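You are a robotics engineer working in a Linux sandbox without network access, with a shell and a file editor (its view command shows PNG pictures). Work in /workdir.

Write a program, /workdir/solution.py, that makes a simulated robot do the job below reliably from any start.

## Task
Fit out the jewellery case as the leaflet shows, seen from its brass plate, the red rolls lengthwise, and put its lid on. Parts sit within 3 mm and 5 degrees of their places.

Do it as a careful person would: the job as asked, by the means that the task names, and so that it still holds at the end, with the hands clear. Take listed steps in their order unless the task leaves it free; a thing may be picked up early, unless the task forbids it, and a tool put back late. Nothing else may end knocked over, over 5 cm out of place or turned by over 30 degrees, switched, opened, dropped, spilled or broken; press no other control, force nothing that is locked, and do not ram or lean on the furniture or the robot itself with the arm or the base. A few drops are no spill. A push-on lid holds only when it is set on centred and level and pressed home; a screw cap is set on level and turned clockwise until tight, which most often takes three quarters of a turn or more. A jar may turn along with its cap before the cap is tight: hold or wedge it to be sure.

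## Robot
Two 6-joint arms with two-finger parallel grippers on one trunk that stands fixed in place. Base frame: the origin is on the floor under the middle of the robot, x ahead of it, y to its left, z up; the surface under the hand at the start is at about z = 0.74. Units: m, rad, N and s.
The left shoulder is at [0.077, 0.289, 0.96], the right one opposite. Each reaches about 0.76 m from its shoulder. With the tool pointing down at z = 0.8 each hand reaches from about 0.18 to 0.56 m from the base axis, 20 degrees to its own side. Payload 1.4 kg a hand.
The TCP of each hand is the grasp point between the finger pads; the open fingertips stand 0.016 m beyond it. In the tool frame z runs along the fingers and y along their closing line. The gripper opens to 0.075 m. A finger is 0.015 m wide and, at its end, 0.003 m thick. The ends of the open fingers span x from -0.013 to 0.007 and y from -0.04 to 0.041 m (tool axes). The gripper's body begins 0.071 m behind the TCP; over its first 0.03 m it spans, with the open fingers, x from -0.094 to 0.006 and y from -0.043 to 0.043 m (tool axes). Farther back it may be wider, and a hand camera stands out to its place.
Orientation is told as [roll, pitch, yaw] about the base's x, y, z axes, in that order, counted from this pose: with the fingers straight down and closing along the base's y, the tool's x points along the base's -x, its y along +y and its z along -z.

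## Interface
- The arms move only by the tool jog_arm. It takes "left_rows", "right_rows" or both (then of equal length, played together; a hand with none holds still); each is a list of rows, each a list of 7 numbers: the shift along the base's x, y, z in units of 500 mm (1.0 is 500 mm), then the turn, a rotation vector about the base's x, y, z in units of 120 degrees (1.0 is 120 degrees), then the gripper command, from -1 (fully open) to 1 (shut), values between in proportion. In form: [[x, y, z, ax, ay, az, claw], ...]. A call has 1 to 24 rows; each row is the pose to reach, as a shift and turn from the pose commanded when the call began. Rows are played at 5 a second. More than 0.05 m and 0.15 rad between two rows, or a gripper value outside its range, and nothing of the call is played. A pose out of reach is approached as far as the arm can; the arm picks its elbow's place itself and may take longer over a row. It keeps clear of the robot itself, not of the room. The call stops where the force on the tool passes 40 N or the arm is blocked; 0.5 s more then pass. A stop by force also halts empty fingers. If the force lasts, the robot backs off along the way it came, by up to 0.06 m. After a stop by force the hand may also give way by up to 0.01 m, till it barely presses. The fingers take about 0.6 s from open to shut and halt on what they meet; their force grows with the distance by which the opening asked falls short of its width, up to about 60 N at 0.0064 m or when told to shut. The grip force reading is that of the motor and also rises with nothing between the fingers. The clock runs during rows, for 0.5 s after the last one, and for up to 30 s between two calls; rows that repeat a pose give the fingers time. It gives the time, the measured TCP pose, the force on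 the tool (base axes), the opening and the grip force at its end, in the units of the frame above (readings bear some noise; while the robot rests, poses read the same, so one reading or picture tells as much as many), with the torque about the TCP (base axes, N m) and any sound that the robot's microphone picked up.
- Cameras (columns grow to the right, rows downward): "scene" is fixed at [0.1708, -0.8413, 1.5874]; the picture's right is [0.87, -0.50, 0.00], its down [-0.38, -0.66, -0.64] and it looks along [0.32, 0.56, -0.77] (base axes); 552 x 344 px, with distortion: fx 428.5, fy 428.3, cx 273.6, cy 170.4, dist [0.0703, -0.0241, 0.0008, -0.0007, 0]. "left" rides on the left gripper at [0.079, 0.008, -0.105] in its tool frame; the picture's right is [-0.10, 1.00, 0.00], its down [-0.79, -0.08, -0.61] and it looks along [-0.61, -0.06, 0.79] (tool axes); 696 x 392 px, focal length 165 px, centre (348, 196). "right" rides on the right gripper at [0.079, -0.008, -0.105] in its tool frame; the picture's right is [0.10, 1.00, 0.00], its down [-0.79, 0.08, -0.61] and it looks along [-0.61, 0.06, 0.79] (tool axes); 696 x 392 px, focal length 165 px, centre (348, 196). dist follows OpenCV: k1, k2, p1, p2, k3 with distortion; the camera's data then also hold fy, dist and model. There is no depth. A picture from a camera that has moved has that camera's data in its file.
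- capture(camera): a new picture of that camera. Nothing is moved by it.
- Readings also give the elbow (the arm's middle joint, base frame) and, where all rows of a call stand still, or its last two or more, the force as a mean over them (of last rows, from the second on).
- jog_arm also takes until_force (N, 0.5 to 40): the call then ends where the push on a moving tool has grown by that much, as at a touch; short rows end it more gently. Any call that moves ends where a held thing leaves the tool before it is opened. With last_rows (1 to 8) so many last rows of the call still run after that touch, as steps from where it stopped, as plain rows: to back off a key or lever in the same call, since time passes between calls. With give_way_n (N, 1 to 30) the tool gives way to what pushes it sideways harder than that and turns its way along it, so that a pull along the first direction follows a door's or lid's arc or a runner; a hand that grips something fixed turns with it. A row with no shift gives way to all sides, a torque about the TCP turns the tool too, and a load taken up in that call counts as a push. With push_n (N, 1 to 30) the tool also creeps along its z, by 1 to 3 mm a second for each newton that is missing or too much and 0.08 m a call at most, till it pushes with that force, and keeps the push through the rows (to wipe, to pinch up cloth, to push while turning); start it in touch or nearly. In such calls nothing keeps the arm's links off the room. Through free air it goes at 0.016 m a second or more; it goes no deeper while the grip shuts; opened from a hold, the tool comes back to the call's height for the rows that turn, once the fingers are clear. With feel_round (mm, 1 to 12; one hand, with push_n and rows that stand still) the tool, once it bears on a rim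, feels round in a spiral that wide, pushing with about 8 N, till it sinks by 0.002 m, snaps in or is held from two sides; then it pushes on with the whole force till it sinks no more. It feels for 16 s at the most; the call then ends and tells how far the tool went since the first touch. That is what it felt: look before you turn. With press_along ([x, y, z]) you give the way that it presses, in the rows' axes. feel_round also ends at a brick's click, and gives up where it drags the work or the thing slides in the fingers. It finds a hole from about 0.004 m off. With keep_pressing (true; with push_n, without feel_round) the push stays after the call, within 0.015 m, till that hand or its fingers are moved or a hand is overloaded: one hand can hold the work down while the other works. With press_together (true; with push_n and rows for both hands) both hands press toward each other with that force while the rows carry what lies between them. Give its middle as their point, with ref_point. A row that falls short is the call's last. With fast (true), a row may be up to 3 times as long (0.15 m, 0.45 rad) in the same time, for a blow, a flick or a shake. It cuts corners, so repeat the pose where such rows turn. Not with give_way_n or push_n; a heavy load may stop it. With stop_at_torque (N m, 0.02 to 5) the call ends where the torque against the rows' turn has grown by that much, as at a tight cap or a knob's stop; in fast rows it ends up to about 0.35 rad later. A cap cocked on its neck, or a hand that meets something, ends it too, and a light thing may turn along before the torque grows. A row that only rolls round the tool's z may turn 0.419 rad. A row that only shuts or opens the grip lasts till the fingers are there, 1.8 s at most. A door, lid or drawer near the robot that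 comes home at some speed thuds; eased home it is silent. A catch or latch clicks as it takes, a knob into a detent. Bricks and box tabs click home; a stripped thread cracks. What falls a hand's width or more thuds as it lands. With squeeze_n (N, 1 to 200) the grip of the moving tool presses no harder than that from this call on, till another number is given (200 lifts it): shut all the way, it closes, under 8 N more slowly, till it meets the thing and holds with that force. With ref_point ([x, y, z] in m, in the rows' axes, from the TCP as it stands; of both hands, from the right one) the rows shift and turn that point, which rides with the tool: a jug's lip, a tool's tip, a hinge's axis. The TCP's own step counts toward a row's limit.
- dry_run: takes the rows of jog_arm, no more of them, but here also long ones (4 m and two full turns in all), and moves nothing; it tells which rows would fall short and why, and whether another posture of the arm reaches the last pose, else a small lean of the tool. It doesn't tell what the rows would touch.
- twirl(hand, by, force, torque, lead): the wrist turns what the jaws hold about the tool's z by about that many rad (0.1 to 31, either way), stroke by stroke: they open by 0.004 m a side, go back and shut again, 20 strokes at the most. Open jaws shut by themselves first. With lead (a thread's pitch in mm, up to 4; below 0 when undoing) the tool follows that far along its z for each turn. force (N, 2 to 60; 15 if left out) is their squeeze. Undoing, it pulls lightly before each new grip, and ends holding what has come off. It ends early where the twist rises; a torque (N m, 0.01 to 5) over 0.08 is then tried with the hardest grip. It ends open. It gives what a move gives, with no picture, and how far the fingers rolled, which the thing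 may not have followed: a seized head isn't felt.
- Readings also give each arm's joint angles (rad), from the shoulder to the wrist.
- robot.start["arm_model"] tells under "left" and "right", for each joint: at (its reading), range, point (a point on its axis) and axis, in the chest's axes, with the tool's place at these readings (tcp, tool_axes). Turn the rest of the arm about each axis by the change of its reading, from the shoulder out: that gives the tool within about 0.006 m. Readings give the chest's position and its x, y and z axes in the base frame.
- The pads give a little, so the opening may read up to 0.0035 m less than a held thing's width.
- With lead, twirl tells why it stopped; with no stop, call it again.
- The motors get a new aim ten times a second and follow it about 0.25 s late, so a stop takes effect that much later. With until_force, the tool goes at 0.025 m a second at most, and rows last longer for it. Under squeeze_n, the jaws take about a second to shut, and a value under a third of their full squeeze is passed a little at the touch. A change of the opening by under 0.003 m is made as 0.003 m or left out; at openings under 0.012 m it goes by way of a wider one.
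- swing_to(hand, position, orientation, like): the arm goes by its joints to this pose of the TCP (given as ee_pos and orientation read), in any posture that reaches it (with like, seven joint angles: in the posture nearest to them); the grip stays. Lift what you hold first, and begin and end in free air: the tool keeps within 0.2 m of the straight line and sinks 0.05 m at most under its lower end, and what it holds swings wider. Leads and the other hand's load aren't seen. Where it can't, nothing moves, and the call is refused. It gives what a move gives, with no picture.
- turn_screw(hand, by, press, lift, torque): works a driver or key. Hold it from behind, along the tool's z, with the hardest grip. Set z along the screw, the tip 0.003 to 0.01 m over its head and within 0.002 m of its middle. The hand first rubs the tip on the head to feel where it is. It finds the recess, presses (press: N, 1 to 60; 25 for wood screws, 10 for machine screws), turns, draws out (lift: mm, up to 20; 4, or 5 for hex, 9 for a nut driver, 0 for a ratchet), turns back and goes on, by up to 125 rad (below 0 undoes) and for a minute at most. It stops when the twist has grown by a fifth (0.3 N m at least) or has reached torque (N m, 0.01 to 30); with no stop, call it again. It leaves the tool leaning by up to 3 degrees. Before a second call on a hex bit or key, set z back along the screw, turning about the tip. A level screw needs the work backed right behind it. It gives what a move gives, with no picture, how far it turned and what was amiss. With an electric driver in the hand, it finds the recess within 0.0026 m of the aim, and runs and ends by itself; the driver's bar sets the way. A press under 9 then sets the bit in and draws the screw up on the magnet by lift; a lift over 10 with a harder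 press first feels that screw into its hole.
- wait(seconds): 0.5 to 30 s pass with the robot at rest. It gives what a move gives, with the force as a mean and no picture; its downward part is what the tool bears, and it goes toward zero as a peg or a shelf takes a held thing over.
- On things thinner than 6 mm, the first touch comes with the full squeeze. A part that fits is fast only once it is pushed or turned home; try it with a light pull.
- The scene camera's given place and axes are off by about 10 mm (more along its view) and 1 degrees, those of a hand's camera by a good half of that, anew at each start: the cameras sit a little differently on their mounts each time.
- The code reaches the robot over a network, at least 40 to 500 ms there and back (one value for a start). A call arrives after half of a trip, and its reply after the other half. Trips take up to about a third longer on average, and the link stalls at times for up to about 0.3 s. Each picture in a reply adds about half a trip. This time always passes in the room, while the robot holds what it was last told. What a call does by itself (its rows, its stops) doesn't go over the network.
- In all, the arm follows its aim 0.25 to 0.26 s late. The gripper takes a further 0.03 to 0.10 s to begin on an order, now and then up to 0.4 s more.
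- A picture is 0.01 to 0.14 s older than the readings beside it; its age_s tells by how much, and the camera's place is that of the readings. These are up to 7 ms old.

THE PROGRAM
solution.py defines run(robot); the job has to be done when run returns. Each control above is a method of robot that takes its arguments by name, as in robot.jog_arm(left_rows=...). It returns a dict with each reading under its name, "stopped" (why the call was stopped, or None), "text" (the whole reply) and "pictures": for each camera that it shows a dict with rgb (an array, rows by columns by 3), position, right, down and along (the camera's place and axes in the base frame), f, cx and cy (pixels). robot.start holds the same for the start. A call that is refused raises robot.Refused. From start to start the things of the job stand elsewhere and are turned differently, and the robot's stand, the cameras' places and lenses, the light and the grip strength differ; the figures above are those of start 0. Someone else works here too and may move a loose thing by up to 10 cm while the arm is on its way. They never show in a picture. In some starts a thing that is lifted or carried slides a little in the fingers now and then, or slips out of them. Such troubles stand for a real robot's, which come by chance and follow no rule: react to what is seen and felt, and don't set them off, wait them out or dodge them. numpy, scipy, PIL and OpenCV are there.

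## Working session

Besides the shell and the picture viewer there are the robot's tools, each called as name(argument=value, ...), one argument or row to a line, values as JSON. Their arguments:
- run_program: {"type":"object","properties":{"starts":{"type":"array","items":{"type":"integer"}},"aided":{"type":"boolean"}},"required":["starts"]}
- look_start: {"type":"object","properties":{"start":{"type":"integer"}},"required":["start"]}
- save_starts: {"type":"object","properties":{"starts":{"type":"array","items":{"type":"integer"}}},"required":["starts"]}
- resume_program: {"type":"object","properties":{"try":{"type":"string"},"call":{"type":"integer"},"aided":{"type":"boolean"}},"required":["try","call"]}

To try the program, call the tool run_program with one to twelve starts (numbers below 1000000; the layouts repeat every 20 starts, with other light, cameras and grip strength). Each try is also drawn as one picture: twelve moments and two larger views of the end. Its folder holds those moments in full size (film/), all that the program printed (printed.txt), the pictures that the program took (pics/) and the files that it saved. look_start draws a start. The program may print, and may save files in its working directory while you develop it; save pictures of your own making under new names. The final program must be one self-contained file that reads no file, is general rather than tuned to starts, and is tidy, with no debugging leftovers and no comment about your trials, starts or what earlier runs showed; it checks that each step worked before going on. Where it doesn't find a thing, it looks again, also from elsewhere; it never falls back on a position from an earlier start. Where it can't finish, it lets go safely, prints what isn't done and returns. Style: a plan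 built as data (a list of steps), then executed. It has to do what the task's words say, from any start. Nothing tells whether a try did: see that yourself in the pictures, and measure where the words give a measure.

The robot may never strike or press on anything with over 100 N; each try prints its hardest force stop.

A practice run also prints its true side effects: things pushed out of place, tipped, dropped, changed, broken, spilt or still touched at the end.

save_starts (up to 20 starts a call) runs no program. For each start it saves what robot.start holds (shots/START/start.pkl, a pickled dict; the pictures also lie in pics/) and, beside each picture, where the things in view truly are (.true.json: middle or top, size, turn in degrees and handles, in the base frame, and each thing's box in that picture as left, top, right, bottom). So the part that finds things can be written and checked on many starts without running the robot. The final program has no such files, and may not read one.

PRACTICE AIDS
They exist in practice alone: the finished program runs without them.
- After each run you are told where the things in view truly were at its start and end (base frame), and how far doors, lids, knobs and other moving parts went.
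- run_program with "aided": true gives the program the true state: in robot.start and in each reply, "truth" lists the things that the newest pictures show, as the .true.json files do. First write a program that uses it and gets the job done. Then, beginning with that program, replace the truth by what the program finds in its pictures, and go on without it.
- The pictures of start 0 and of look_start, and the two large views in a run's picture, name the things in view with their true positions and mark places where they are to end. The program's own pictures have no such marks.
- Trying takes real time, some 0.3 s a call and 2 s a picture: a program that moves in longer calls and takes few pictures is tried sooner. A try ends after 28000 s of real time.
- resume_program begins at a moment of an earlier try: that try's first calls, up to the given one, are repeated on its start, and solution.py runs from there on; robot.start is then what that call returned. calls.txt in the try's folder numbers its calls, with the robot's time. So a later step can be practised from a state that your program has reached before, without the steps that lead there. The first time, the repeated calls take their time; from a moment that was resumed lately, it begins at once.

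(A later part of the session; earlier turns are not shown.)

View /workdir/v/a.png

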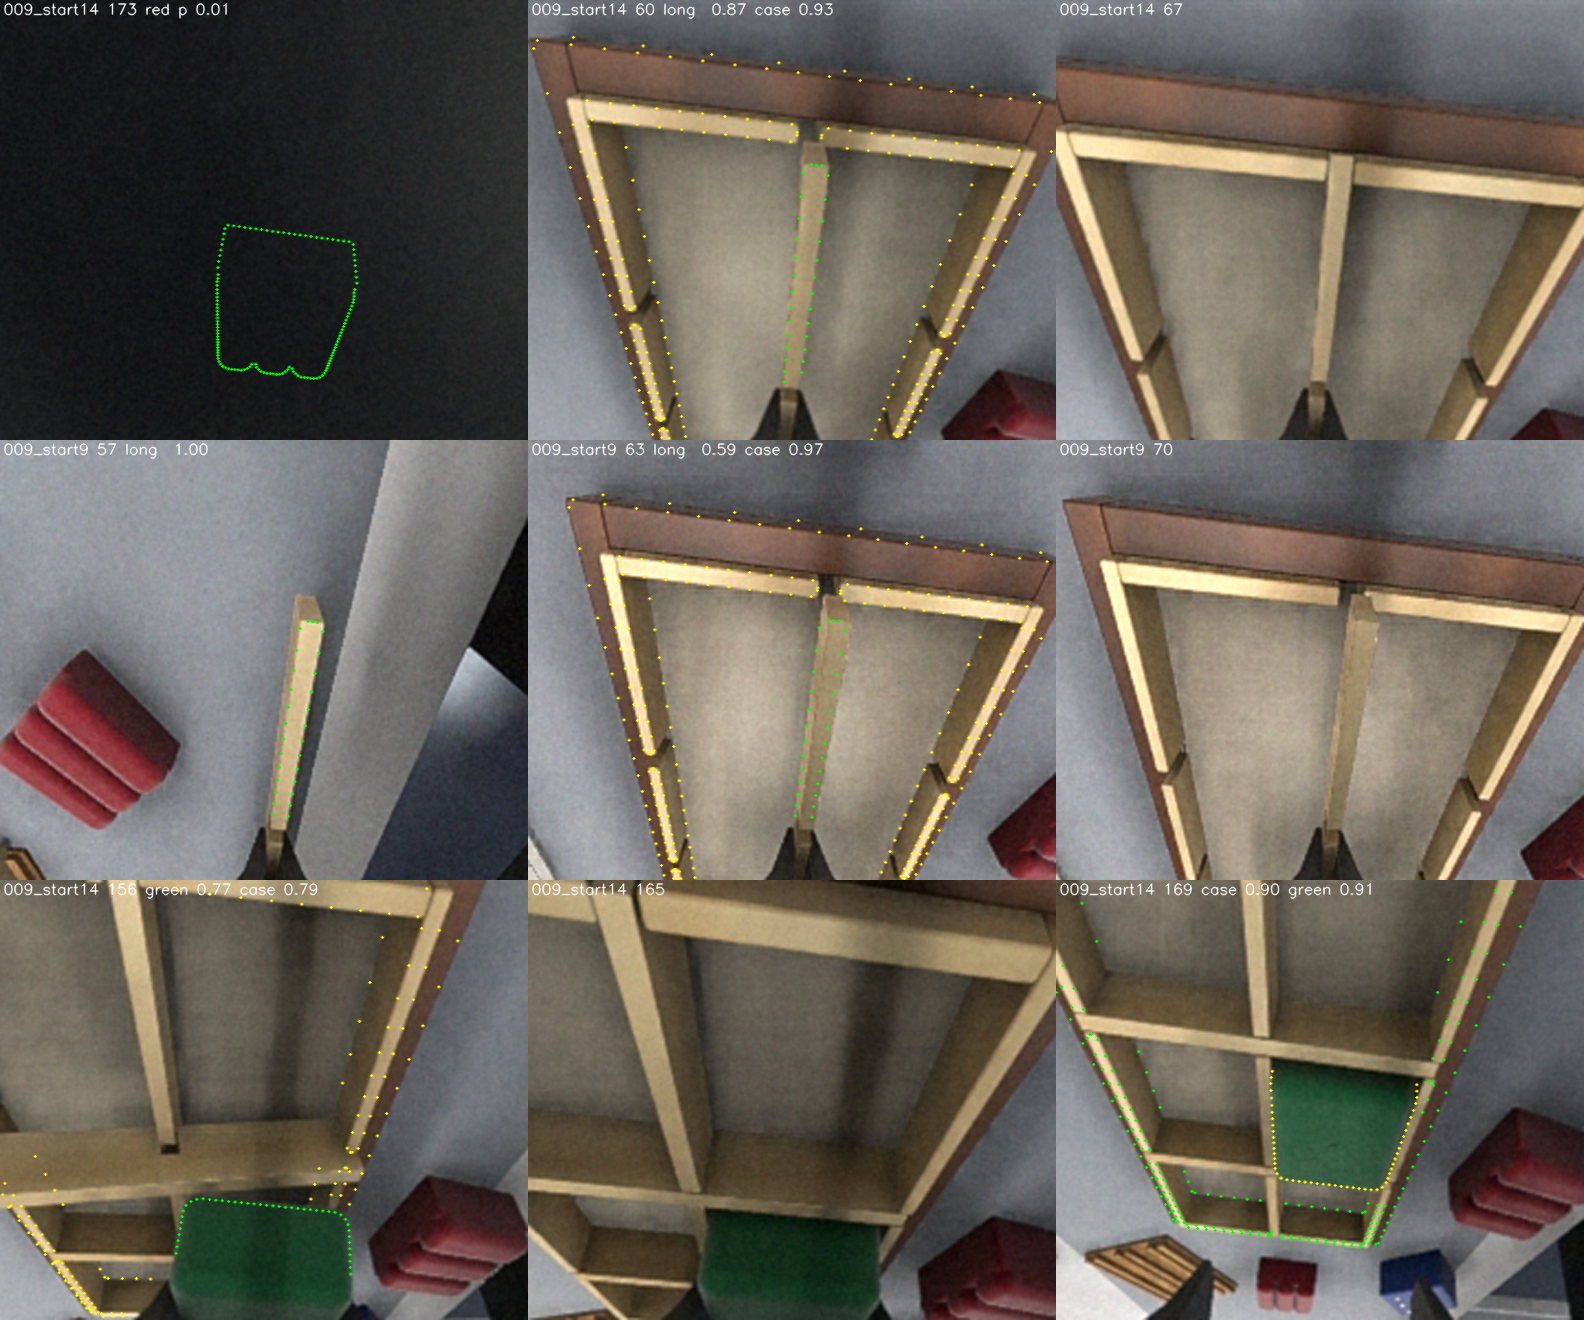

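```bash
cd /workdir; wc -l src/*.py dev/*.py; cat src/a_geom.py src/b_shapes.py
```

```text
   144 src/a_geom.py
   147 src/b_shapes.py
   209 src/c_vision.py
   251 src/d_arm.py
   176 src/e_plan.py
   197 src/f_bench.py
   144 src/g_job.py
    42 src/h_main.py
    42 dev/base.py
    74 dev/base2.py
    39 dev/casedims.py
    19 dev/col.py
    61 dev/collect.py
    20 dev/data.py
    23 dev/feas.py
    37 dev/fingers.py
    77 dev/hooks.py
    24 dev/kcal.py
    26 dev/kin0.py
    21 dev/lens.py
    32 dev/lib.py
    13 dev/mont.py
     8 dev/plot.py
    20 dev/rep.py
    23 dev/show.py
    11 dev/t1.py
    14 dev/t2.py
    25 dev/t3.py
    12 dev/t4.py
    20 dev/t5.py
    77 dev/vis0.py
  2028 total
import itertools
import math
from dataclasses import dataclass, field, replace

import cv2
import numpy as np
from scipy import ndimage
from scipy.optimize import least_squares
from scipy.spatial.transform import Rotation

MM = 0.001
DEG = math.pi / 180
TABLE_Z = 0.74
UP = np.array([0.0, 0.0, 1.0])
TOOL_DOWN = np.diag([-1.0, 1.0, -1.0])


# ---------------------------------------------------------------- geometry

def rot(vector):
    return cv2.Rodrigues(np.asarray(vector, float))[0]


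def rotvec(matrix):
    return Rotation.from_matrix(matrix).as_rotvec()


def frame(position=(0, 0, 0), matrix=None):
    pose = np.eye(4)
    pose[:3, 3] = position
    if matrix is not None:
        pose[:3, :3] = matrix
    return pose


def upright(x, y, z, yaw=0.0):
    return frame((x, y, z), rot((0, 0, yaw)))


def inverse(pose):
    return frame(-pose[:3, :3].T @ pose[:3, 3], pose[:3, :3].T)


def apply(pose, points):
    return np.asarray(points, float) @ pose[:3, :3].T + pose[:3, 3]


def nudge(twist):
    """The pose of a shift and a rotation vector, six numbers in all."""
    return frame(twist[:3], rot(twist[3:]))


def twist_of(pose):
    return np.concatenate([pose[:3, 3], rotvec(pose[:3, :3])])


def shifted(pose, shift):
    return frame(pose[:3, 3] + shift, pose[:3, :3])


def raised(pose, height):
    return shifted(pose, UP * height)


def yaw_of(pose):
    return math.atan2(pose[1, 0], pose[0, 0])


def tilt_of(pose):
    return math.acos(np.clip(pose[2, 2], -1, 1))


def unit(vectors):
    return vectors / np.maximum(np.linalg.norm(vectors, axis=-1, keepdims=True), 1e-12)


def wrap(angle, period=2 * math.pi):
    return (angle + period / 2) % period - period / 2


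class Kinematics:
    """Forward and closed-form inverse kinematics of one arm, from the robot's own arm model."""

    JOINTS = [0, 1, 3, 4, 5, 6]
    HOME = np.array([0, 0, 1, 1, 1, 0]) * math.pi / 2    # arm ahead, tool straight down

    def __init__(self, model, chest):
        self.zero = np.array(model["at"])[self.JOINTS]
        self.limits = np.array(model["range"])[self.JOINTS]
        self.points = np.array(model["point"])[self.JOINTS] + chest
        self.axes = unit(np.array(model["axis"])[self.JOINTS])
        self.tool = frame(np.array(model["tcp"]) + chest, rot(rotvec(np.array(model["tool_axes"]).T)))
        self.tool, self.axes, self.points = self.chain(self.HOME)
        self.zero = self.HOME
        self.base = self.points[0]
        wrist = np.array([*self.points[5, :2], self.points[4, 2]])
        self.wrist_in_tool = apply(inverse(self.tool), wrist)
        self.links = [(b - a)[[0, 2]] for a, b in zip(self.points[1:4], [*self.points[2:4], wrist])]

    def chain(self, q):
        """The tool's pose, and each joint's axis and a point on it."""
        matrix, shift, axes, points = np.eye(3), np.zeros(3), [], []
        for axis, point, angle in zip(self.axes, self.points, q - self.zero):
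            axes.append(matrix @ axis)
            points.append(matrix @ point + shift)
            matrix = matrix @ rot(axis * angle)
            shift = points[-1] - matrix @ point
        return frame(shift, matrix) @ self.tool, np.array(axes), np.array(points)

    def forward(self, q):
        return self.chain(q)[0]

    def jacobian(self, q):
        pose, axes, points = self.chain(q)
        return np.vstack([np.cross(axes, pose[:3, 3] - points).T, axes.T])

    def solve(self, pose):
        """Joint angles with the elbow up, or None where the pose is too far away."""
        wrist = apply(pose, self.wrist_in_tool) - self.base
        bearing = math.atan2(wrist[1], wrist[0])
        local = rot((0, 0, -bearing)) @ pose[:3, :3] @ self.tool[:3, :3].T
        pitch = math.atan2(local[0, 2], local[2, 2])
        side = -math.asin(np.clip(local[1, 2], -1, 1))
        roll = math.atan2(local[1, 0], local[1, 1])
        upper, fore, hand = (math.hypot(*link) for link in self.links)
        shoulder = self.points[1] - self.base
        out = math.hypot(wrist[0], wrist[1]) - shoulder[0] + hand * math.sin(pitch)
        high = wrist[2] - shoulder[2] + hand * math.cos(pitch)
        cosine = (out ** 2 + high ** 2 - upper ** 2 - fore ** 2) / (2 * upper * fore)
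        if abs(cosine) >= 1:
            return None
        bend = math.acos(cosine)
        lean = math.atan2(out, high) - math.atan2(fore * math.sin(bend), upper + fore * cosine)
        q2 = lean - math.atan2(*self.links[0])
        q3 = lean + bend - math.atan2(*self.links[1]) - q2
        return self.HOME + [bearing * np.sign(self.axes[0, 2]), q2, q3, pitch - q2 - q3,
                            side * np.sign(self.axes[4, 0]), roll * np.sign(self.axes[5, 2])]

    def margin(self, q):
        """How far, in rad, the joints are from their limits and the elbow from straight."""
        if q is None:
            return -1.0
        bend = q[2] - self.HOME[2] + math.atan2(*self.links[1]) - math.atan2(*self.links[0])
        return min((q - self.limits[:, 0]).min(), (self.limits[:, 1] - q).min(), 0.5 * (bend - 0.22))


# ---------------------------------------------------------------- what the things look like

# hue (degrees), its half width and the least saturation, in the plane of log(R/G) and log(B/G)
HUES = {"red": (7, 17, 0.25), "green": (-150, 17, 0.2), "blue": (113, 18, 0.32),
        "walnut": (-31, 15, 0.14), "beech": (-60, 14, 0.1), "brass": (-70, 16, 0.3)}
# weights of R, G and B whose sum steps up where a thing of that colour begins
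TINTS = {"red": (0.4, -1.0, 0.0), "green": (-1.0, 0.6, -0.2), "blue": (-0.55, -0.6, 0.55),
         "walnut": (1.5, -1.0, -0.5), "light": (0.45, 0.45, 0.1), "dark": (-0.45, -0.45, -0.1),
         "lining": (0.0, 0.2, 0.8)}

RIM = 30.4 * MM           # top of the case's liner, and of the dividers in it
FLOOR = 6.3 * MM
LEDGE = 21.4 * MM         # top of the walnut wall, where the lid rests
PITCH = 29.64 * MM        # half the distance between two cells
LINER = np.array([86.6, 57.0]) * MM    # half the room inside the liner


@dataclass(eq=False)
class Shape:
    """A rigid thing, about the middle of its underside, with x along its length."""

    name: str
    size: np.ndarray
    period: float                  # the least turn after which it looks the same
    colour: str
    paint: list                    # (colour, x, y, half length, half width) in mm, seen from above
    level: float                   # the height at which that pattern shows
    boxes: np.ndarray              # its solid parts, each by two corners
    edges: np.ndarray              # rows of point, direction, way inward and tint
    lumps: list = field(default_factory=list)    # convex clouds of points whose outline shows


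def line(a, b, inward, tint, count, trim=1.5):
    """Rows for points along an edge from a to b, given in mm."""
    a, b = np.array(a, float), np.array(b, float)
    length = np.linalg.norm(b - a)
    along = np.linspace(trim, length - trim, count) if count > 1 else np.array([length / 2])
    points = (a + np.outer(along / length, b - a)) * MM
    return np.hstack([points, np.tile([*(b - a) / length, *inward, *TINTS[tint]], (count, 1))])


def face(x0, x1, y0, y1, z, tint, counts, sides="snwe", inward=1):
    """The chosen edges of a level rectangle; inward is -1 for a hole."""
    ends = {"s": ((x0, y0, z), (x1, y0, z), (0, inward, 0), tint, counts[0]),
            "n": ((x0, y1, z), (x1, y1, z), (0, -inward, 0), tint, counts[0]),
            "w": ((x0, y0, z), (x0, y1, z), (inward, 0, 0), tint, counts[1]),
            "e": ((x1, y0, z), (x1, y1, z), (-inward, 0, 0), tint, counts[1])}
    return np.vstack([line(*ends[side]) for side in sides])


def corners(low, high):
    return np.array(list(itertools.product(*zip(low, high))), float)


def rounded_box(low, high, radius):
    """Points on the corners of a box with rounded edges, given in mm."""
    octant = unit(np.array([(i, j, 4.0 - i - j) for i in range(5) for j in range(5 - i)]))
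    centres = corners(np.add(low, radius), np.subtract(high, radius))
    signs = corners((-1, -1, -1), (1, 1, 1))
    return np.vstack([centre + radius * sign * octant for centre, sign in zip(centres, signs)]) * MM


def case_shape():
    rim, floor, ledge, pitch, (inner_x, inner_y) = RIM / MM, FLOOR / MM, LEDGE / MM, PITCH / MM, LINER / MM
    outer_x, outer_y, liner, slot = 99.0, 69.3, 3.6, 3.2
    edges = [face(-outer_x, outer_x, -outer_y, outer_y, ledge, "walnut", (25, 18)),
             face(-outer_x, outer_x, -outer_y, outer_y, 0, "dark", (12, 8)),
             face(-inner_x, inner_x, -inner_y, inner_y, floor, "lining", (20, 14))]
    boxes = []
    for side in (-1, 1):
        y0, y1 = sorted((side * inner_y, side * (inner_y + liner)))
        for x0, x1, sides in ((-inner_x, -pitch - slot, "sne"), (slot - pitch, pitch - slot, "snwe"),
                              (pitch + slot, inner_x, "snw")):
            edges.append(face(x0, x1, y0, y1, rim, "light", (10, 2), sides))
            boxes.append(((x0, y0, 0), (x1, y1, rim)))
        x0, x1 = sorted((side * inner_x, side * (inner_x + liner)))
        for y0, y1, sides in ((-inner_y, -slot, "nwe"), (slot, inner_y, "swe")):
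            edges.append(face(x0, x1, y0, y1, rim, "light", (2, 10), sides))
            boxes.append(((x0, y0, 0), (x1, y1, rim)))
        y0, y1 = sorted((side * (inner_y + liner), side * outer_y))
        x0, x1 = sorted((side * (inner_x + liner), side * outer_x))
        boxes += [((-outer_x, y0, 0), (outer_x, y1, ledge)), ((x0, -outer_y, 0), (x1, outer_y, ledge))]
    paint = [("walnut", 0, 0, 102, 72), ("beech", 0, 0, 90, 60)]
    return Shape("case", np.array([198, 138.6, rim]) * MM, math.pi, "walnut", paint, 20 * MM,
                 np.array(boxes) * MM, np.vstack(edges))


def lid_shape():
    outer_y, top, window_x, window_y, bar = 69.5, 23.0, 83.5, 54.1, 8.8
    edges = [face(-99, 99, -outer_y, outer_y, top, "walnut", (30, 20)),
             face(-99, 99, -outer_y, outer_y, 0, "dark", (14, 10)),
             face(-window_x, window_x, bar, window_y, top, "walnut", (20, 7), inward=-1),
             face(-window_x, window_x, -window_y, -bar, top, "walnut", (20, 7), inward=-1)]
    boxes = [((-99, -outer_y, 0), (99, outer_y, top)), ((-11, -11, top), (11, 11, 49))]
    paint = [("walnut", 0, 0, 102, 72), (None, 0, 0, 80, 50), ("walnut", 0, 0, 90, 9)]
    return Shape("lid", np.array([198, 138.6, 48]) * MM, math.pi, "walnut", paint, 18 * MM,
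                 np.array(boxes) * MM, np.vstack(edges))


def divider_shape(name, length, notches):
    cuts = [-length / 2, *(x + side * 3.2 for x in notches for side in (-1, 1)), length / 2]
    edges = [face(x0, x1, -2.5, 2.5, 24, "light", (int((x1 - x0) / 4), 3)) for x0, x1 in zip(cuts[::2], cuts[1::2])]
    box = np.array([(-length / 2, -2.5, 0), (length / 2, 2.5, 24)]) * MM
    return Shape(name, np.array([length, 5, 24]) * MM, math.pi, "beech", [("beech", 0, 0, length / 2, 7)],
                 12 * MM, box[None], np.vstack(edges))


def rack_shape(dividers):
    """The rack as it looks with these (shape, pose) of dividers in it."""
    edges = [np.hstack([shape.edges[:, :3] + pose[:3, 3], shape.edges[:, 3:]]) for shape, pose in dividers]
    paint = [("beech", 0, 0, 56, 50)]
    paint += [("beech", *pose[:2, 3] / MM, shape.size[0] / 2 / MM, 7) for shape, pose in dividers]
    return Shape("rack", np.array([100, 104, 12]) * MM, 2 * math.pi, "beech", paint, 17 * MM,
                 np.array([((-50, -52, 0), (50, 52, 8))]) * MM, np.vstack(edges))


def pad_shape(name, colour, period, lumps):
    return Shape(name, np.array([53, 53, 34]) * MM, period, colour, [(colour, 0, 0, 29, 29)], 19 * MM,
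                 np.array([((-26.5, -26.5, 0), (26.5, 26.5, 34))]) * MM, np.zeros((0, 12)),
                 [rounded_box(*lump) for lump in lumps])


def fingers_shape():
    """The outline of the open fingers in the tool's frame, as their own camera sees it."""
    edges = []
    for side in (-1, 1):
        tip, knee, root = (6.7, side * 40.0, 16), (7.1, side * 44.3, -10.6), (7.2, side * 56.5, -40)
        front, back, heel = (6.7, side * 37.5, 16), (-5.7, side * 37.5, 16), (-31.8, side * 37.5, -20)
        edges += [line(tip, knee, (0, -side, 0), "dark", 12, 3), line(knee, root, (0, -side, 0), "dark", 16, 3),
                  line(back, heel, (0, side, 0), "dark", 20, 3), line(front, back, (0, side, 0), "dark", 4, 3),
                  line(front, tip, (0, 0, -1), "dark", 3, 1)]
    return Shape("fingers", np.zeros(3), 2 * math.pi, "dark", [], 0.0, np.zeros((0, 2, 3)), np.vstack(edges))


FINGERS = fingers_shape()
CASE = case_shape()
LID = lid_shape()
LONG = divider_shape("long divider", 179, (-PITCH / MM, PITCH / MM))
SHORT = divider_shape("short divider", 120, ())
RACKED = [(shape, upright(0, y * MM, 5 * MM)) for shape, y in ((SHORT, -40), (SHORT, 0), (LONG, 40))]
RACK = rack_shape(RACKED)
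GREEN = pad_shape("green cushion", "green", math.pi / 2, [((-26.5, -26.5, 0), (26.5, 26.5, 34), 5.4)])
BLUE = pad_shape("blue pad", "blue", math.pi / 2, [((-26.5, -26.5, 0), (26.5, 26.5, 34), 1.7)])
RED = pad_shape("red pad", "red", math.pi, [((-26.5, -26.5, 0), (26.5, 26.5, 26), 1.1)]
                + [((-26.5, y - 8.5, 14), (26.5, y + 8.5, 34.2), 5.5) for y in (-17.9, 0, 17.9)])
```

```bash
cd /workdir; cat src/c_vision.py
```

```text
# ---------------------------------------------------------------- seeing

SAMPLES = np.random.default_rng(0).normal(size=(1500, 6))
SAMPLES[0] = 0


def sample(image, pixels, how=cv2.INTER_CUBIC):
    pixels = pixels.astype(np.float32)
    return cv2.remap(image, pixels[..., 0], pixels[..., 1], how, borderMode=cv2.BORDER_REPLICATE)


def hidden(eye, points, boxes, margin):
    """Which of the points have one of the boxes, grown by the margin, between them and the eye."""
    way = eye - points
    way = np.where(abs(way) < 1e-9, 1e-9, way)[:, None]
    low = (boxes[None, :, 0] - margin - points[:, None]) / way
    high = (boxes[None, :, 1] + margin - points[:, None]) / way
    enter, leave = np.minimum(low, high).max(2), np.maximum(low, high).min(2)
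    return ((enter < leave) & (leave > 0) & (enter < 1)).any(1)


@dataclass
class Sighting:
    pose: np.ndarray
    share: float     # of the edge points in sight, those that the picture bears out
    count: int       # their number
    certainty: np.ndarray = None    # the inverse of the pose's covariance, from the picture alone


class View:
    """One picture of a hand's camera, with the camera's pose and what the hand covers."""

    def __init__(self, image, focal, centre):
        self.image, self.focal, self.centre = image, focal, np.array(centre)
        self.camera, self.tool, self.joints, self.opening = np.eye(4), np.eye(4), None, None
        self.covered = np.zeros(image.shape[:2], np.uint8)
        logs = np.log(cv2.GaussianBlur(image, (0, 0), 0.8) + 8)
        red, blue = logs[..., 0] - logs[..., 1], logs[..., 2] - logs[..., 1]
        self.hue, self.saturation = np.degrees(np.arctan2(blue, red)), np.hypot(red, blue)

    def project(self, points):
        return points[..., :2] / np.maximum(points[..., 2:], 0.005) * self.focal + self.centre

    def pixels(self, points):
        return self.project(apply(inverse(self.camera), points))

    def cover(self, points):
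        hull = cv2.convexHull(np.round(self.pixels(points)).astype(np.int32))
        cv2.fillConvexPoly(self.covered, hull, 1)
        cv2.polylines(self.covered, [hull], True, 1, 6)

    def shows(self, pixels):
        size = np.array(self.covered.shape[::-1])
        index = np.clip(np.round(pixels), 0, size - 1).astype(int)
        return ((pixels > 3) & (pixels < size - 4)).all(-1) & (self.covered[index[..., 1], index[..., 0]] == 0)

    def colour(self, name):
        """For each pixel, from 0 to 1, how well it has that colour."""
        hue, width, least = HUES[name]
        return (np.clip((width - abs(wrap(self.hue - hue, 360))) / 8 + 0.5, 0, 1)
                * np.clip((self.saturation / least - 1) / 0.6 + 0.5, 0, 1)).astype(np.float32)

    def outline(self, shape, local):
        """Edge rows along the outline of the shape's lumps, at a pose in the camera's frame."""
        rings = []
        for lump in shape.lumps:
            pixels = self.project(apply(local, lump))
            order = cv2.convexHull(pixels.astype(np.float32), returnPoints=False)[:, 0]
            order = np.append(order, order[0])
            rings.append((lump[order], pixels[order]))
        rows = [np.zeros((0, 12))]
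        for ring, pixels in rings:
            run = np.append(0, np.cumsum(np.linalg.norm(np.diff(pixels, axis=0), axis=1)))
            at = np.interp(np.linspace(0, run[-1], 90, endpoint=False), run, np.arange(len(run)))
            index = np.minimum(at.astype(int), len(ring) - 2)
            step = ring[index + 1] - ring[index]
            points = ring[index] + (at - index)[:, None] * step
            spots = self.project(apply(local, points))
            free = np.ones(len(points), bool)
            for _, other in rings:
                if other is not pixels:
                    normals = unit(np.diff(other, axis=0)) @ [[0, 1], [-1, 0]]
                    free &= ((spots[:, None] - other[:-1]) * normals).sum(2).min(1) < 0.02
            tint = np.tile(TINTS[shape.colour], (len(points), 1))
            rows.append(np.hstack([points, unit(step), unit(ring.mean(0) - points), tint])[free])
        return np.vstack(rows)

    def edges(self, shape, pose, others):
        """The shape's edges in sight: points in the camera's frame, pixels, inward normals, tints."""
        local = inverse(self.camera) @ pose
        rows = shape.edges[~hidden(inverse(local)[:3, 3], shape.edges[:, :3], shape.boxes, -0.2 * MM)]
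        rows = np.vstack([rows, self.outline(shape, local)])
        for other_pose, boxes in others:
            into = inverse(other_pose)
            rows = rows[~hidden(apply(into, self.camera[:3, 3]), apply(into @ pose, rows[:, :3]), boxes, 0.4 * MM)]
        points = apply(local, rows[:, :3])
        keep = self.shows(self.project(points)) & (points[:, 2] > 0.02)
        rows, points = rows[keep], points[keep]
        pixels = self.project(points)
        along, inward = (self.project(points + rows[:, k:k + 3] @ local[:3, :3].T * 1e-4) - pixels for k in (3, 6))
        normals = unit(along) @ [[0, 1], [-1, 0]]
        return points, pixels, normals * np.sign((normals * inward).sum(1))[:, None], rows[:, 9:]

    def slopes(self, pixels, normals, tints, reach):
        """How steeply each edge's tint rises, every half pixel along its normal."""
        steps = np.arange(-2 * reach - 1.5, 2 * reach + 2) / 2
        spots = pixels[:, None] + steps[:, None] * normals[:, None]
        aside = (normals @ [[0, 1], [-1, 0]])[:, None]
        values = (sum(sample(self.image, spots + k * aside) for k in (-1, 0, 1)) * tints[:, None]).sum(2) / 3
        return (values[:, 3:] - values[:, :-3]) / 1.5

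    def leverage(self, points, normals, about):
        """Pixels along each normal for each shift and turn in the frame about."""
        local = inverse(self.camera) @ about
        slant = -(normals * points[:, :2]).sum(1, keepdims=True) / points[:, 2:]
        pull = np.hstack([normals, slant]) * self.focal / points[:, 2:]
        return np.hstack([pull @ local[:3, :3], np.cross(points - local[:3, 3], pull) @ local[:3, :3]])

    def fit(self, shape, guess, spread, others=(), about=None):
        """Lay the shape's edges on the picture's; spread is the doubt about the guess, in the frame about."""
        about = guess if about is None else about
        rest, spread = inverse(about) @ guess, np.asarray(spread, float)
        twist, bloom, good = np.zeros(6), 0.0, np.zeros(0, bool)
        for scale in (1.0, 0.5, 0.25, 0.12, 0, 0, 0, 0):
            moved = about @ nudge(twist)
            points, pixels, normals, tints = self.edges(shape, moved @ rest, others)
            if len(points) < 8:
                return Sighting(guess, 0.0, 0)
            lever = self.leverage(points, normals, moved)
            if scale:
                twist = twist + self.vote(pixels, normals, tints, lever, twist / spread, spread, scale)
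                continue
            offsets, found = self.nearest_steps(pixels, normals, tints)
            design = np.hstack([lever, np.ones((len(lever), 1))])
            stiff = np.append(0.5 / spread, 3.0) ** 2
            change = np.append(np.zeros(6), bloom)
            for width in (1.2, 0.7, 0.5):
                weights = found / (1 + ((design @ change - offsets) / width) ** 2)
                change = np.linalg.solve(design.T * weights @ design + np.diag(stiff),
                                         design.T * weights @ offsets - stiff * np.append(twist, 0.1))
            good = found & (abs(design @ change - offsets) < 0.7)
            twist, bloom = twist + change[:6], change[6]
        pose = nudge(twist_of(about @ nudge(twist) @ rest))
        return Sighting(pose, float(good.mean()), int(good.sum()), lever[good].T @ lever[good])

    def vote(self, pixels, normals, tints, lever, so_far, spread, scale):
        """Of many trial moves, the one that brings most edges onto a rise of their tint."""
        shifts = (SAMPLES * spread * scale) @ lever.T
        typical = float(np.median(shifts.std(0)))
        if typical < 0.5:
            return np.zeros(6)
        reach = int(min(3 * typical + 3, 60))
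        slopes = np.maximum(self.slopes(pixels, normals, tints, reach) - 1.5, 0)
        proof = ndimage.maximum_filter1d(slopes / (slopes + 8), 2 * int(typical / 4) + 1, axis=1)
        proof = ndimage.gaussian_filter1d(proof, 0.5 + typical / 4, axis=1)
        proof[:, [0, -1]] = 0
        index = np.clip(np.round(2 * (shifts + reach)).astype(int), 0, 4 * reach)
        scores = proof[np.arange(len(pixels)), index].mean(1) - 0.003 * ((so_far + SAMPLES * scale) ** 2).sum(1)
        return SAMPLES[scores.argmax()] * spread * scale

    def nearest_steps(self, pixels, normals, tints, reach=3):
        """How far along its normal each edge really lies, and whether it shows at all."""
        slopes = self.slopes(pixels, normals, tints, reach)
        before, here, after = slopes[:, :-2], slopes[:, 1:-1], slopes[:, 2:]
        steps = np.arange(1 - 2 * reach, 2 * reach) / 2
        peaks = ((here >= before) & (here > after) & (here > 3)) * np.sqrt(abs(here)) * np.exp(-steps ** 2 / 8)
        pick = np.arange(len(pixels)), peaks.argmax(1)
        curve = np.minimum(before[pick] - 2 * here[pick] + after[pick], -1e-6)
        found = peaks[pick] > 0
        return np.where(found, steps[pick[1]] + 0.25 * (before[pick] - after[pick]) / curve, 0), found

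    def candidates(self, shape, low, high, count):
        """The likeliest upright poses of the shape in a rectangle of the table, by its colours."""
        cell, reach = 4 * MM, np.hypot(*shape.size[:2]) / 2 + 0.03
        xs, ys = (np.arange(a - reach, b + reach, cell) for a, b in zip(low, high))
        ground = np.stack([*np.meshgrid(xs, ys, indexing="ij"), np.full((len(xs), len(ys)), TABLE_Z + shape.level)], -1)
        pixels = self.pixels(ground)
        shown = self.shows(pixels)
        names = {patch[0] for patch in shape.paint} - {None}
        maps = {name: (sample(self.colour(name), pixels, cv2.INTER_LINEAR) - 0.3) * shown for name in names}
        ticks = np.arange(-int(reach / cell), int(reach / cell) + 1) * cell / MM
        grid = np.stack(np.meshgrid(ticks, ticks, indexing="ij"), -1)
        yaws = np.arange(0, shape.period - 0.01, 10 * DEG)
        scores = []
        for yaw in yaws:
            local = grid @ rot((0, 0, yaw))[:2, :2]
            marks = {name: np.zeros(grid.shape[:2], bool) for name in names}
            near = np.zeros(grid.shape[:2], bool)
            for colour, x, y, half_x, half_y in shape.paint:
                out = (abs(local - (x, y)) - (half_x, half_y)).max(-1)
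                near |= out < 24
                for name in names:
                    marks[name][out < 0] = name == colour
            total = 0
            for name, mark in marks.items():
                around = near & ~ndimage.binary_dilation(mark, iterations=2)
                kernel = mark / mark.sum() - around / around.sum()
                total = total + cv2.filter2D(maps[name], -1, kernel.astype(np.float32), borderType=cv2.BORDER_CONSTANT)
            scores.append(total / len(names))
        best, turn = np.max(scores, 0), np.argmax(scores, 0)
        best[((ground[..., :2] < low) | (ground[..., :2] > high)).any(-1)] = 0
        found = []
        while len(found) < count and best.max() > 0.25:
            spot = np.unravel_index(best.argmax(), best.shape)
            found.append((float(best[spot]), upright(*ground[spot][:2], TABLE_Z, yaws[turn[spot]])))
            best[np.linalg.norm(ground - ground[spot], axis=-1) < 0.055] = 0
        return found
```

```bash
cd /workdir; cat src/d_arm.py
```

```text
# ---------------------------------------------------------------- one arm

OPEN = 75 * MM
TIP = 16 * MM                                         # the fingertips beyond the TCP
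LAG = np.array([5, 23, 14, 10, 12, 8]) * 1e-3         # by how much friction makes each joint trail its command
WRIST = np.array([0, 0, 0, 1, 1, 1])
SHAKE = (3.4, -2.9, 2.4, -1.9, 1.4, -1.0, 0.5, 0.0)   # a dying wobble, in units of that lag
FINGER = [np.array(part) * MM for part in (
    [(7, 0, 16), (7, 2.5, 16), (-6, 0, 16), (7, 7.5, -13), (7, 0, -13), (-27, 0, -13)],
    [(7, 7.5, -13), (7, 0, -13), (-27, 0, -13), (7, 26, -56), (7, 0, -56), (-70, 0, -56)])]
PALM = np.vstack([corners((-74, -66, -71), (9, 66, -55)), corners((-94, -43, -100), (6, 43, -71))]) * MM


class Trouble(Exception):
    """A step did not work."""


def hand_parts(opening):
    """The fingers and the palm as convex clouds of points in the tool's frame."""
    return [(part + (0, opening / 2, 0)) * (1, side, 1) for part in FINGER for side in (-1, 1)] + [PALM]


def split_turn(matrix):
    """A tool's orientation as a heading and a lean (a level rotation vector) under that heading."""
    x, y, z, w = Rotation.from_matrix(matrix @ TOOL_DOWN).as_quat()
    heading = 2 * math.atan2(z, w)
    return heading, rotvec(rot((0, 0, -heading)) @ matrix @ TOOL_DOWN)


def tool_turn(heading, lean=0.0, roll=0.0):
    """The tool's orientation; with a lean above zero the fingers point away from the camera."""
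    return rot((0, 0, heading)) @ rot((roll, 0, 0)) @ rot((0, -lean, 0)) @ TOOL_DOWN


class Arm:
    """An arm with its gripper and camera. Poses are true ones, joint angles are as the motors read them."""

    def __init__(self, robot, side):
        self.robot, self.side, self.reply = robot, side, robot.start
        self.model = Kinematics(robot.start["arm_model"][side], np.array(robot.start["chest position"]))
        self.offsets, self.skew = np.zeros(6), np.eye(4)    # what the readings miss, at the joints and the tool
        self.bias = np.zeros(6)                              # what the commands have to add against sag
        self.command, self.claw, self.squeeze = self.read_pose(), -1.0, 200.0
        picture = robot.start["pictures"][side]
        self.given_mount = self.mount = inverse(self.command) @ self.given_camera(picture)
        colours = picture["rgb"][:len(picture["rgb"]) // 2].reshape(-1, 3) + 1.0
        light = colours.mean(1)
        self.white = np.median((colours / light[:, None])[light >= np.percentile(light, 70)], 0)

    # ---- readings

    def read_pose(self):
        turn = Rotation.from_euler("xyz", self.reply[self.side + "_orientation"]).as_matrix()
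        return frame(self.reply[self.side + "_ee_pos"], turn @ TOOL_DOWN)

    def joints_at(self, read_pose):
        solved = self.model.solve(read_pose)
        read = np.array(self.reply[self.side + "_joint angles"])[self.model.JOINTS]
        return read if solved is None else 0.65 * solved + 0.35 * read

    @property
    def joints(self):
        return self.joints_at(self.read_pose())

    @property
    def pose(self):
        return self.forward(self.joints)

    @property
    def opening(self):
        return self.reply[self.side + "_grip_width"]

    def forward(self, joints):
        return self.model.forward(joints + self.offsets) @ self.skew

    def solve(self, pose):
        joints = self.model.solve(pose @ inverse(self.skew))
        return None if joints is None else joints - self.offsets

    def margin(self, pose):
        return self.model.margin(self.solve(pose))

    # ---- pictures

    @staticmethod
    def given_camera(picture):
        axes = np.array([picture["right"], picture["down"], picture["along"]]).T
        return frame(picture["position"], rot(rotvec(axes)))

    def look(self):
        picture = self.robot.capture(camera=self.side)["pictures"][self.side]
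        view = View((picture["rgb"] / self.white).astype(np.float32), picture["f"],
                    (picture["cx"] - 0.5, picture["cy"] - 0.5))
        view.joints = self.joints_at(self.given_camera(picture) @ inverse(self.given_mount))
        view.opening = self.opening
        return self.situate(view)

    def situate(self, view):
        """Give a view of this arm its camera's pose, and mark what the hand covers."""
        view.tool = self.forward(view.joints)
        view.camera = view.tool @ self.mount
        view.covered[:] = 0
        for part in hand_parts(view.opening):
            view.cover(apply(view.tool, part))
        return view

    def find_mount(self, views):
        """Where the camera sits on the hand, from the open fingers, which all its pictures share."""
        mean = View(np.mean([view.image for view in views], 0), views[0].focal, views[0].centre)
        spread = (4 * MM, 4 * MM, 8 * MM, 0.007, 0.007, 0.007)
        fits = (mean.fit(FINGERS, frame((0, 0, depth)) @ inverse(self.given_mount), spread, about=np.eye(4))
                for depth in (0, -8 * MM, 8 * MM))
        self.mount = inverse(max(fits, key=lambda fit: fit.share).pose)

    # ---- moving

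    def play(self, commands):
        """Command these joint angles in turn, in as few calls as their number allows."""
        poses, last = [], self.command
        for joints in commands:
            pose = self.model.forward(np.clip(joints, self.model.limits[:, 0] + 0.01, self.model.limits[:, 1] - 0.01))
            step = twist_of(inverse(last) @ pose)
            count = int(max(np.linalg.norm(step[:3]) / 0.048, np.linalg.norm(step[3:]) / 0.145)) + 1
            poses += [last @ nudge(step * k / count) for k in range(1, count)] + [pose]
            last = pose
        for first in range(0, len(poses), 24):
            batch = poses[first:first + 24]
            rows = [[*((pose[:3, 3] - self.command[:3, 3]) / 0.5).tolist(),
                     *(rotvec(pose[:3, :3] @ self.command[:3, :3].T) / (120 * DEG)).tolist(), self.claw]
                    for pose in batch]
            try:
                self.reply = self.robot.jog_arm(**{self.side + "_rows": rows}, squeeze_n=self.squeeze)
            except self.robot.Refused as refusal:
                raise Trouble(f"a move of the {self.side} arm was refused: {refusal}") from None
            if self.reply["stopped"] or "out of reach" in self.reply["text"]:
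                self.command = self.read_pose()
                raise Trouble(f"the {self.side} arm stopped: {self.reply['stopped'] or 'out of reach'}")
            self.command = batch[-1]

    def follow(self, path):
        """Go through these joint angles, with each command ahead by what friction takes."""
        commands, last, lead = [], self.joints, 0
        for joints in path:
            lead = LAG * np.tanh((joints - last) / 0.002)
            commands.append(joints + self.bias + lead)
            last = joints
        self.play(commands + [last + self.bias + share * lead for share in (1, 1, 0.3)])

    def stretch(self, start, goal, pace):
        """Joint angles along a straight way, turning the way round that the wrist allows."""
        first, last = self.solve(start), self.solve(goal)
        if self.model.margin(last) < 0:
            raise Trouble(f"the {self.side} arm does not reach {goal[:3, 3].round(3)}")
        (heading, lean), (end_heading, end_lean) = split_turn(start[:3, :3]), split_turn(goal[:3, :3])
        rough = 0 if first is None else (last - first)[[0, 5]] @ np.sign(self.model.axes[[0, 5], 2])
        turn = rough + wrap(end_heading - heading - rough)
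        way = goal[:3, 3] - start[:3, 3]
        count = int(max(np.linalg.norm(way) / pace, math.hypot(turn, *(end_lean - lean)) / 0.12)) + 1
        path = [self.solve(frame(start[:3, 3] + share * way,
                                 rot((0, 0, heading + share * turn)) @ rot(lean + share * (end_lean - lean)) @ TOOL_DOWN))
                for share in np.arange(1, count + 1) / count]
        return [joints for joints in path if joints is not None]

    def move(self, *poses, pace=0.03):
        stops = [self.pose, *poses]
        self.follow([joints for a, b in zip(stops, stops[1:]) for joints in self.stretch(a, b, pace)])

    def travel(self, goal, height, front):
        """Go over the things with the TCP at that height, and turn only nearer to the robot than x = front."""
        start = self.pose
        ends = [raised(pose, max(height - pose[2, 3], 0)) for pose in (start, goal)]
        step = twist_of(inverse(ends[0]) @ ends[1])
        far = np.linalg.norm(step[:3]) > 0.06 or np.linalg.norm(step[3:]) > 0.3
        inner = [shifted(pose, (front - pose[0, 3], 0, 0)) for pose in ends if far and pose[0, 3] > front + 0.01]
        self.move(*(pose for pose in (ends[0], *inner, ends[1]) if self.margin(pose) > 0), goal)

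    def small_move(self, grasp, goal):
        """Joint angles that give the held part the goal's place and heading, by the shoulder's lift and the wrist."""
        joints, free, hold = self.joints, [1, 3, 4, 5], inverse(grasp)
        for _ in range(3):
            tool = self.forward(joints)
            part = tool @ hold
            rates = self.model.jacobian(joints + self.offsets)
            rates = np.vstack([rates[:3] + np.cross(rates[3:].T, (part - tool)[:3, 3]).T, rates[5]])
            miss = np.append((goal - part)[:3, 3], wrap(yaw_of(goal) - yaw_of(part)))
            joints[free] += np.clip(np.linalg.lstsq(rates[:, free], miss, rcond=0.01)[0], -0.1, 0.1)
        return joints

    def shake_to(self, joints):
        """Bring the wrist to these angles: a dying wobble leaves it in the middle of its friction."""
        wanted = np.where(WRIST, joints, self.joints)
        self.play([wanted + self.bias + size * LAG * WRIST for size in SHAKE])
        miss = (wanted - self.joints) * WRIST
        self.bias = self.bias + miss * np.clip(abs(miss) / 0.01, 0.4, 0.9)

    def wriggle(self, path, size):
        """Go through these joint angles with the wrist wobbling, which lets a part slip along what it touches."""
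        commands, last = [], self.joints
        for count, joints in enumerate(path):
            wobble = size * np.cos(count * math.pi * np.array([0, 0, 0, 1, 2 / 3, 1 / 2]))
            commands.append(joints + self.bias + LAG * np.where(WRIST, wobble, np.tanh((joints - last) / 0.004)))
        self.play(commands + [np.where(WRIST, path[-1] + self.bias, commands[-1])])

    def grip(self, opening, squeeze=200.0):
        """Set the fingers, while the arm rests where it is and presses on nothing."""
        self.claw, self.squeeze = float(np.clip(1 - 2 * opening / OPEN, -1, 1)), squeeze
        self.play([self.joints + self.bias] * 7)

    def reset(self):
        """After a stop the commanded pose is unknown; a swing to where the tool stands makes it known."""
        pose = self.read_pose()
        angles = Rotation.from_matrix(pose[:3, :3] @ TOOL_DOWN).as_euler("xyz")
        try:
            self.reply = self.robot.swing_to(hand=self.side, position=pose[:3, 3].tolist(), orientation=angles.tolist())
            self.command = pose
        except self.robot.Refused:
            pass
        self.bias = np.zeros(6)


def calibrate(arms, records):
    """Fit what the arms' readings miss, so that each thing stands level in one place in all views.

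    A record is (arm, view, shape, sighting).
    """
    shapes = list(dict.fromkeys(shape for _, _, shape, _ in records))
    places = [max((fit for _, _, seen, fit in records if seen is shape), key=lambda fit: fit.count).pose
              for shape in shapes]
    least = np.diag(np.array([0.8 * MM] * 3 + [0.004] * 3) ** 2)
    terms = []
    for arm, view, shape, fit in records:
        doubt = np.linalg.inv(fit.certainty + np.eye(6)) + least * (np.linalg.norm((view.camera - fit.pose)[:3, 3]) / 0.22) ** 2
        terms.append((arms.index(arm), view.joints, arm.mount @ inverse(view.camera) @ fit.pose, shapes.index(shape),
                      np.linalg.cholesky(np.linalg.inv(doubt)).T))
    usual = np.tile([0.04] * 6 + [1.5 * MM] * 3 + [0.012] * 3, len(arms))

    def misses(values):
        errors, spots = values[:len(usual)].reshape(-1, 12), values[len(usual):].reshape(-1, 3)
        skews = [nudge(error[6:]) for error in errors]
        intos = [inverse(upright(x, y, TABLE_Z, yaw)) for x, y, yaw in spots]
        rows = [weight @ twist_of(intos[thing] @ arms[k].model.forward(joints + errors[k, :6]) @ skews[k] @ local)
                for k, joints, local, thing, weight in terms]
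        return np.concatenate([row / (1 + row @ row / 30) ** 0.35 for row in rows] + [values[:len(usual)] / usual])

    start = np.concatenate([np.append(arm.offsets, twist_of(arm.skew)) for arm in arms]
                           + [(*place[:2, 3], yaw_of(place)) for place in places])
    values = least_squares(misses, start, x_scale="jac", max_nfev=25).x
    for arm, error in zip(arms, values[:len(usual)].reshape(-1, 12)):
        arm.offsets, arm.skew = error[:6], nudge(error[6:])
```

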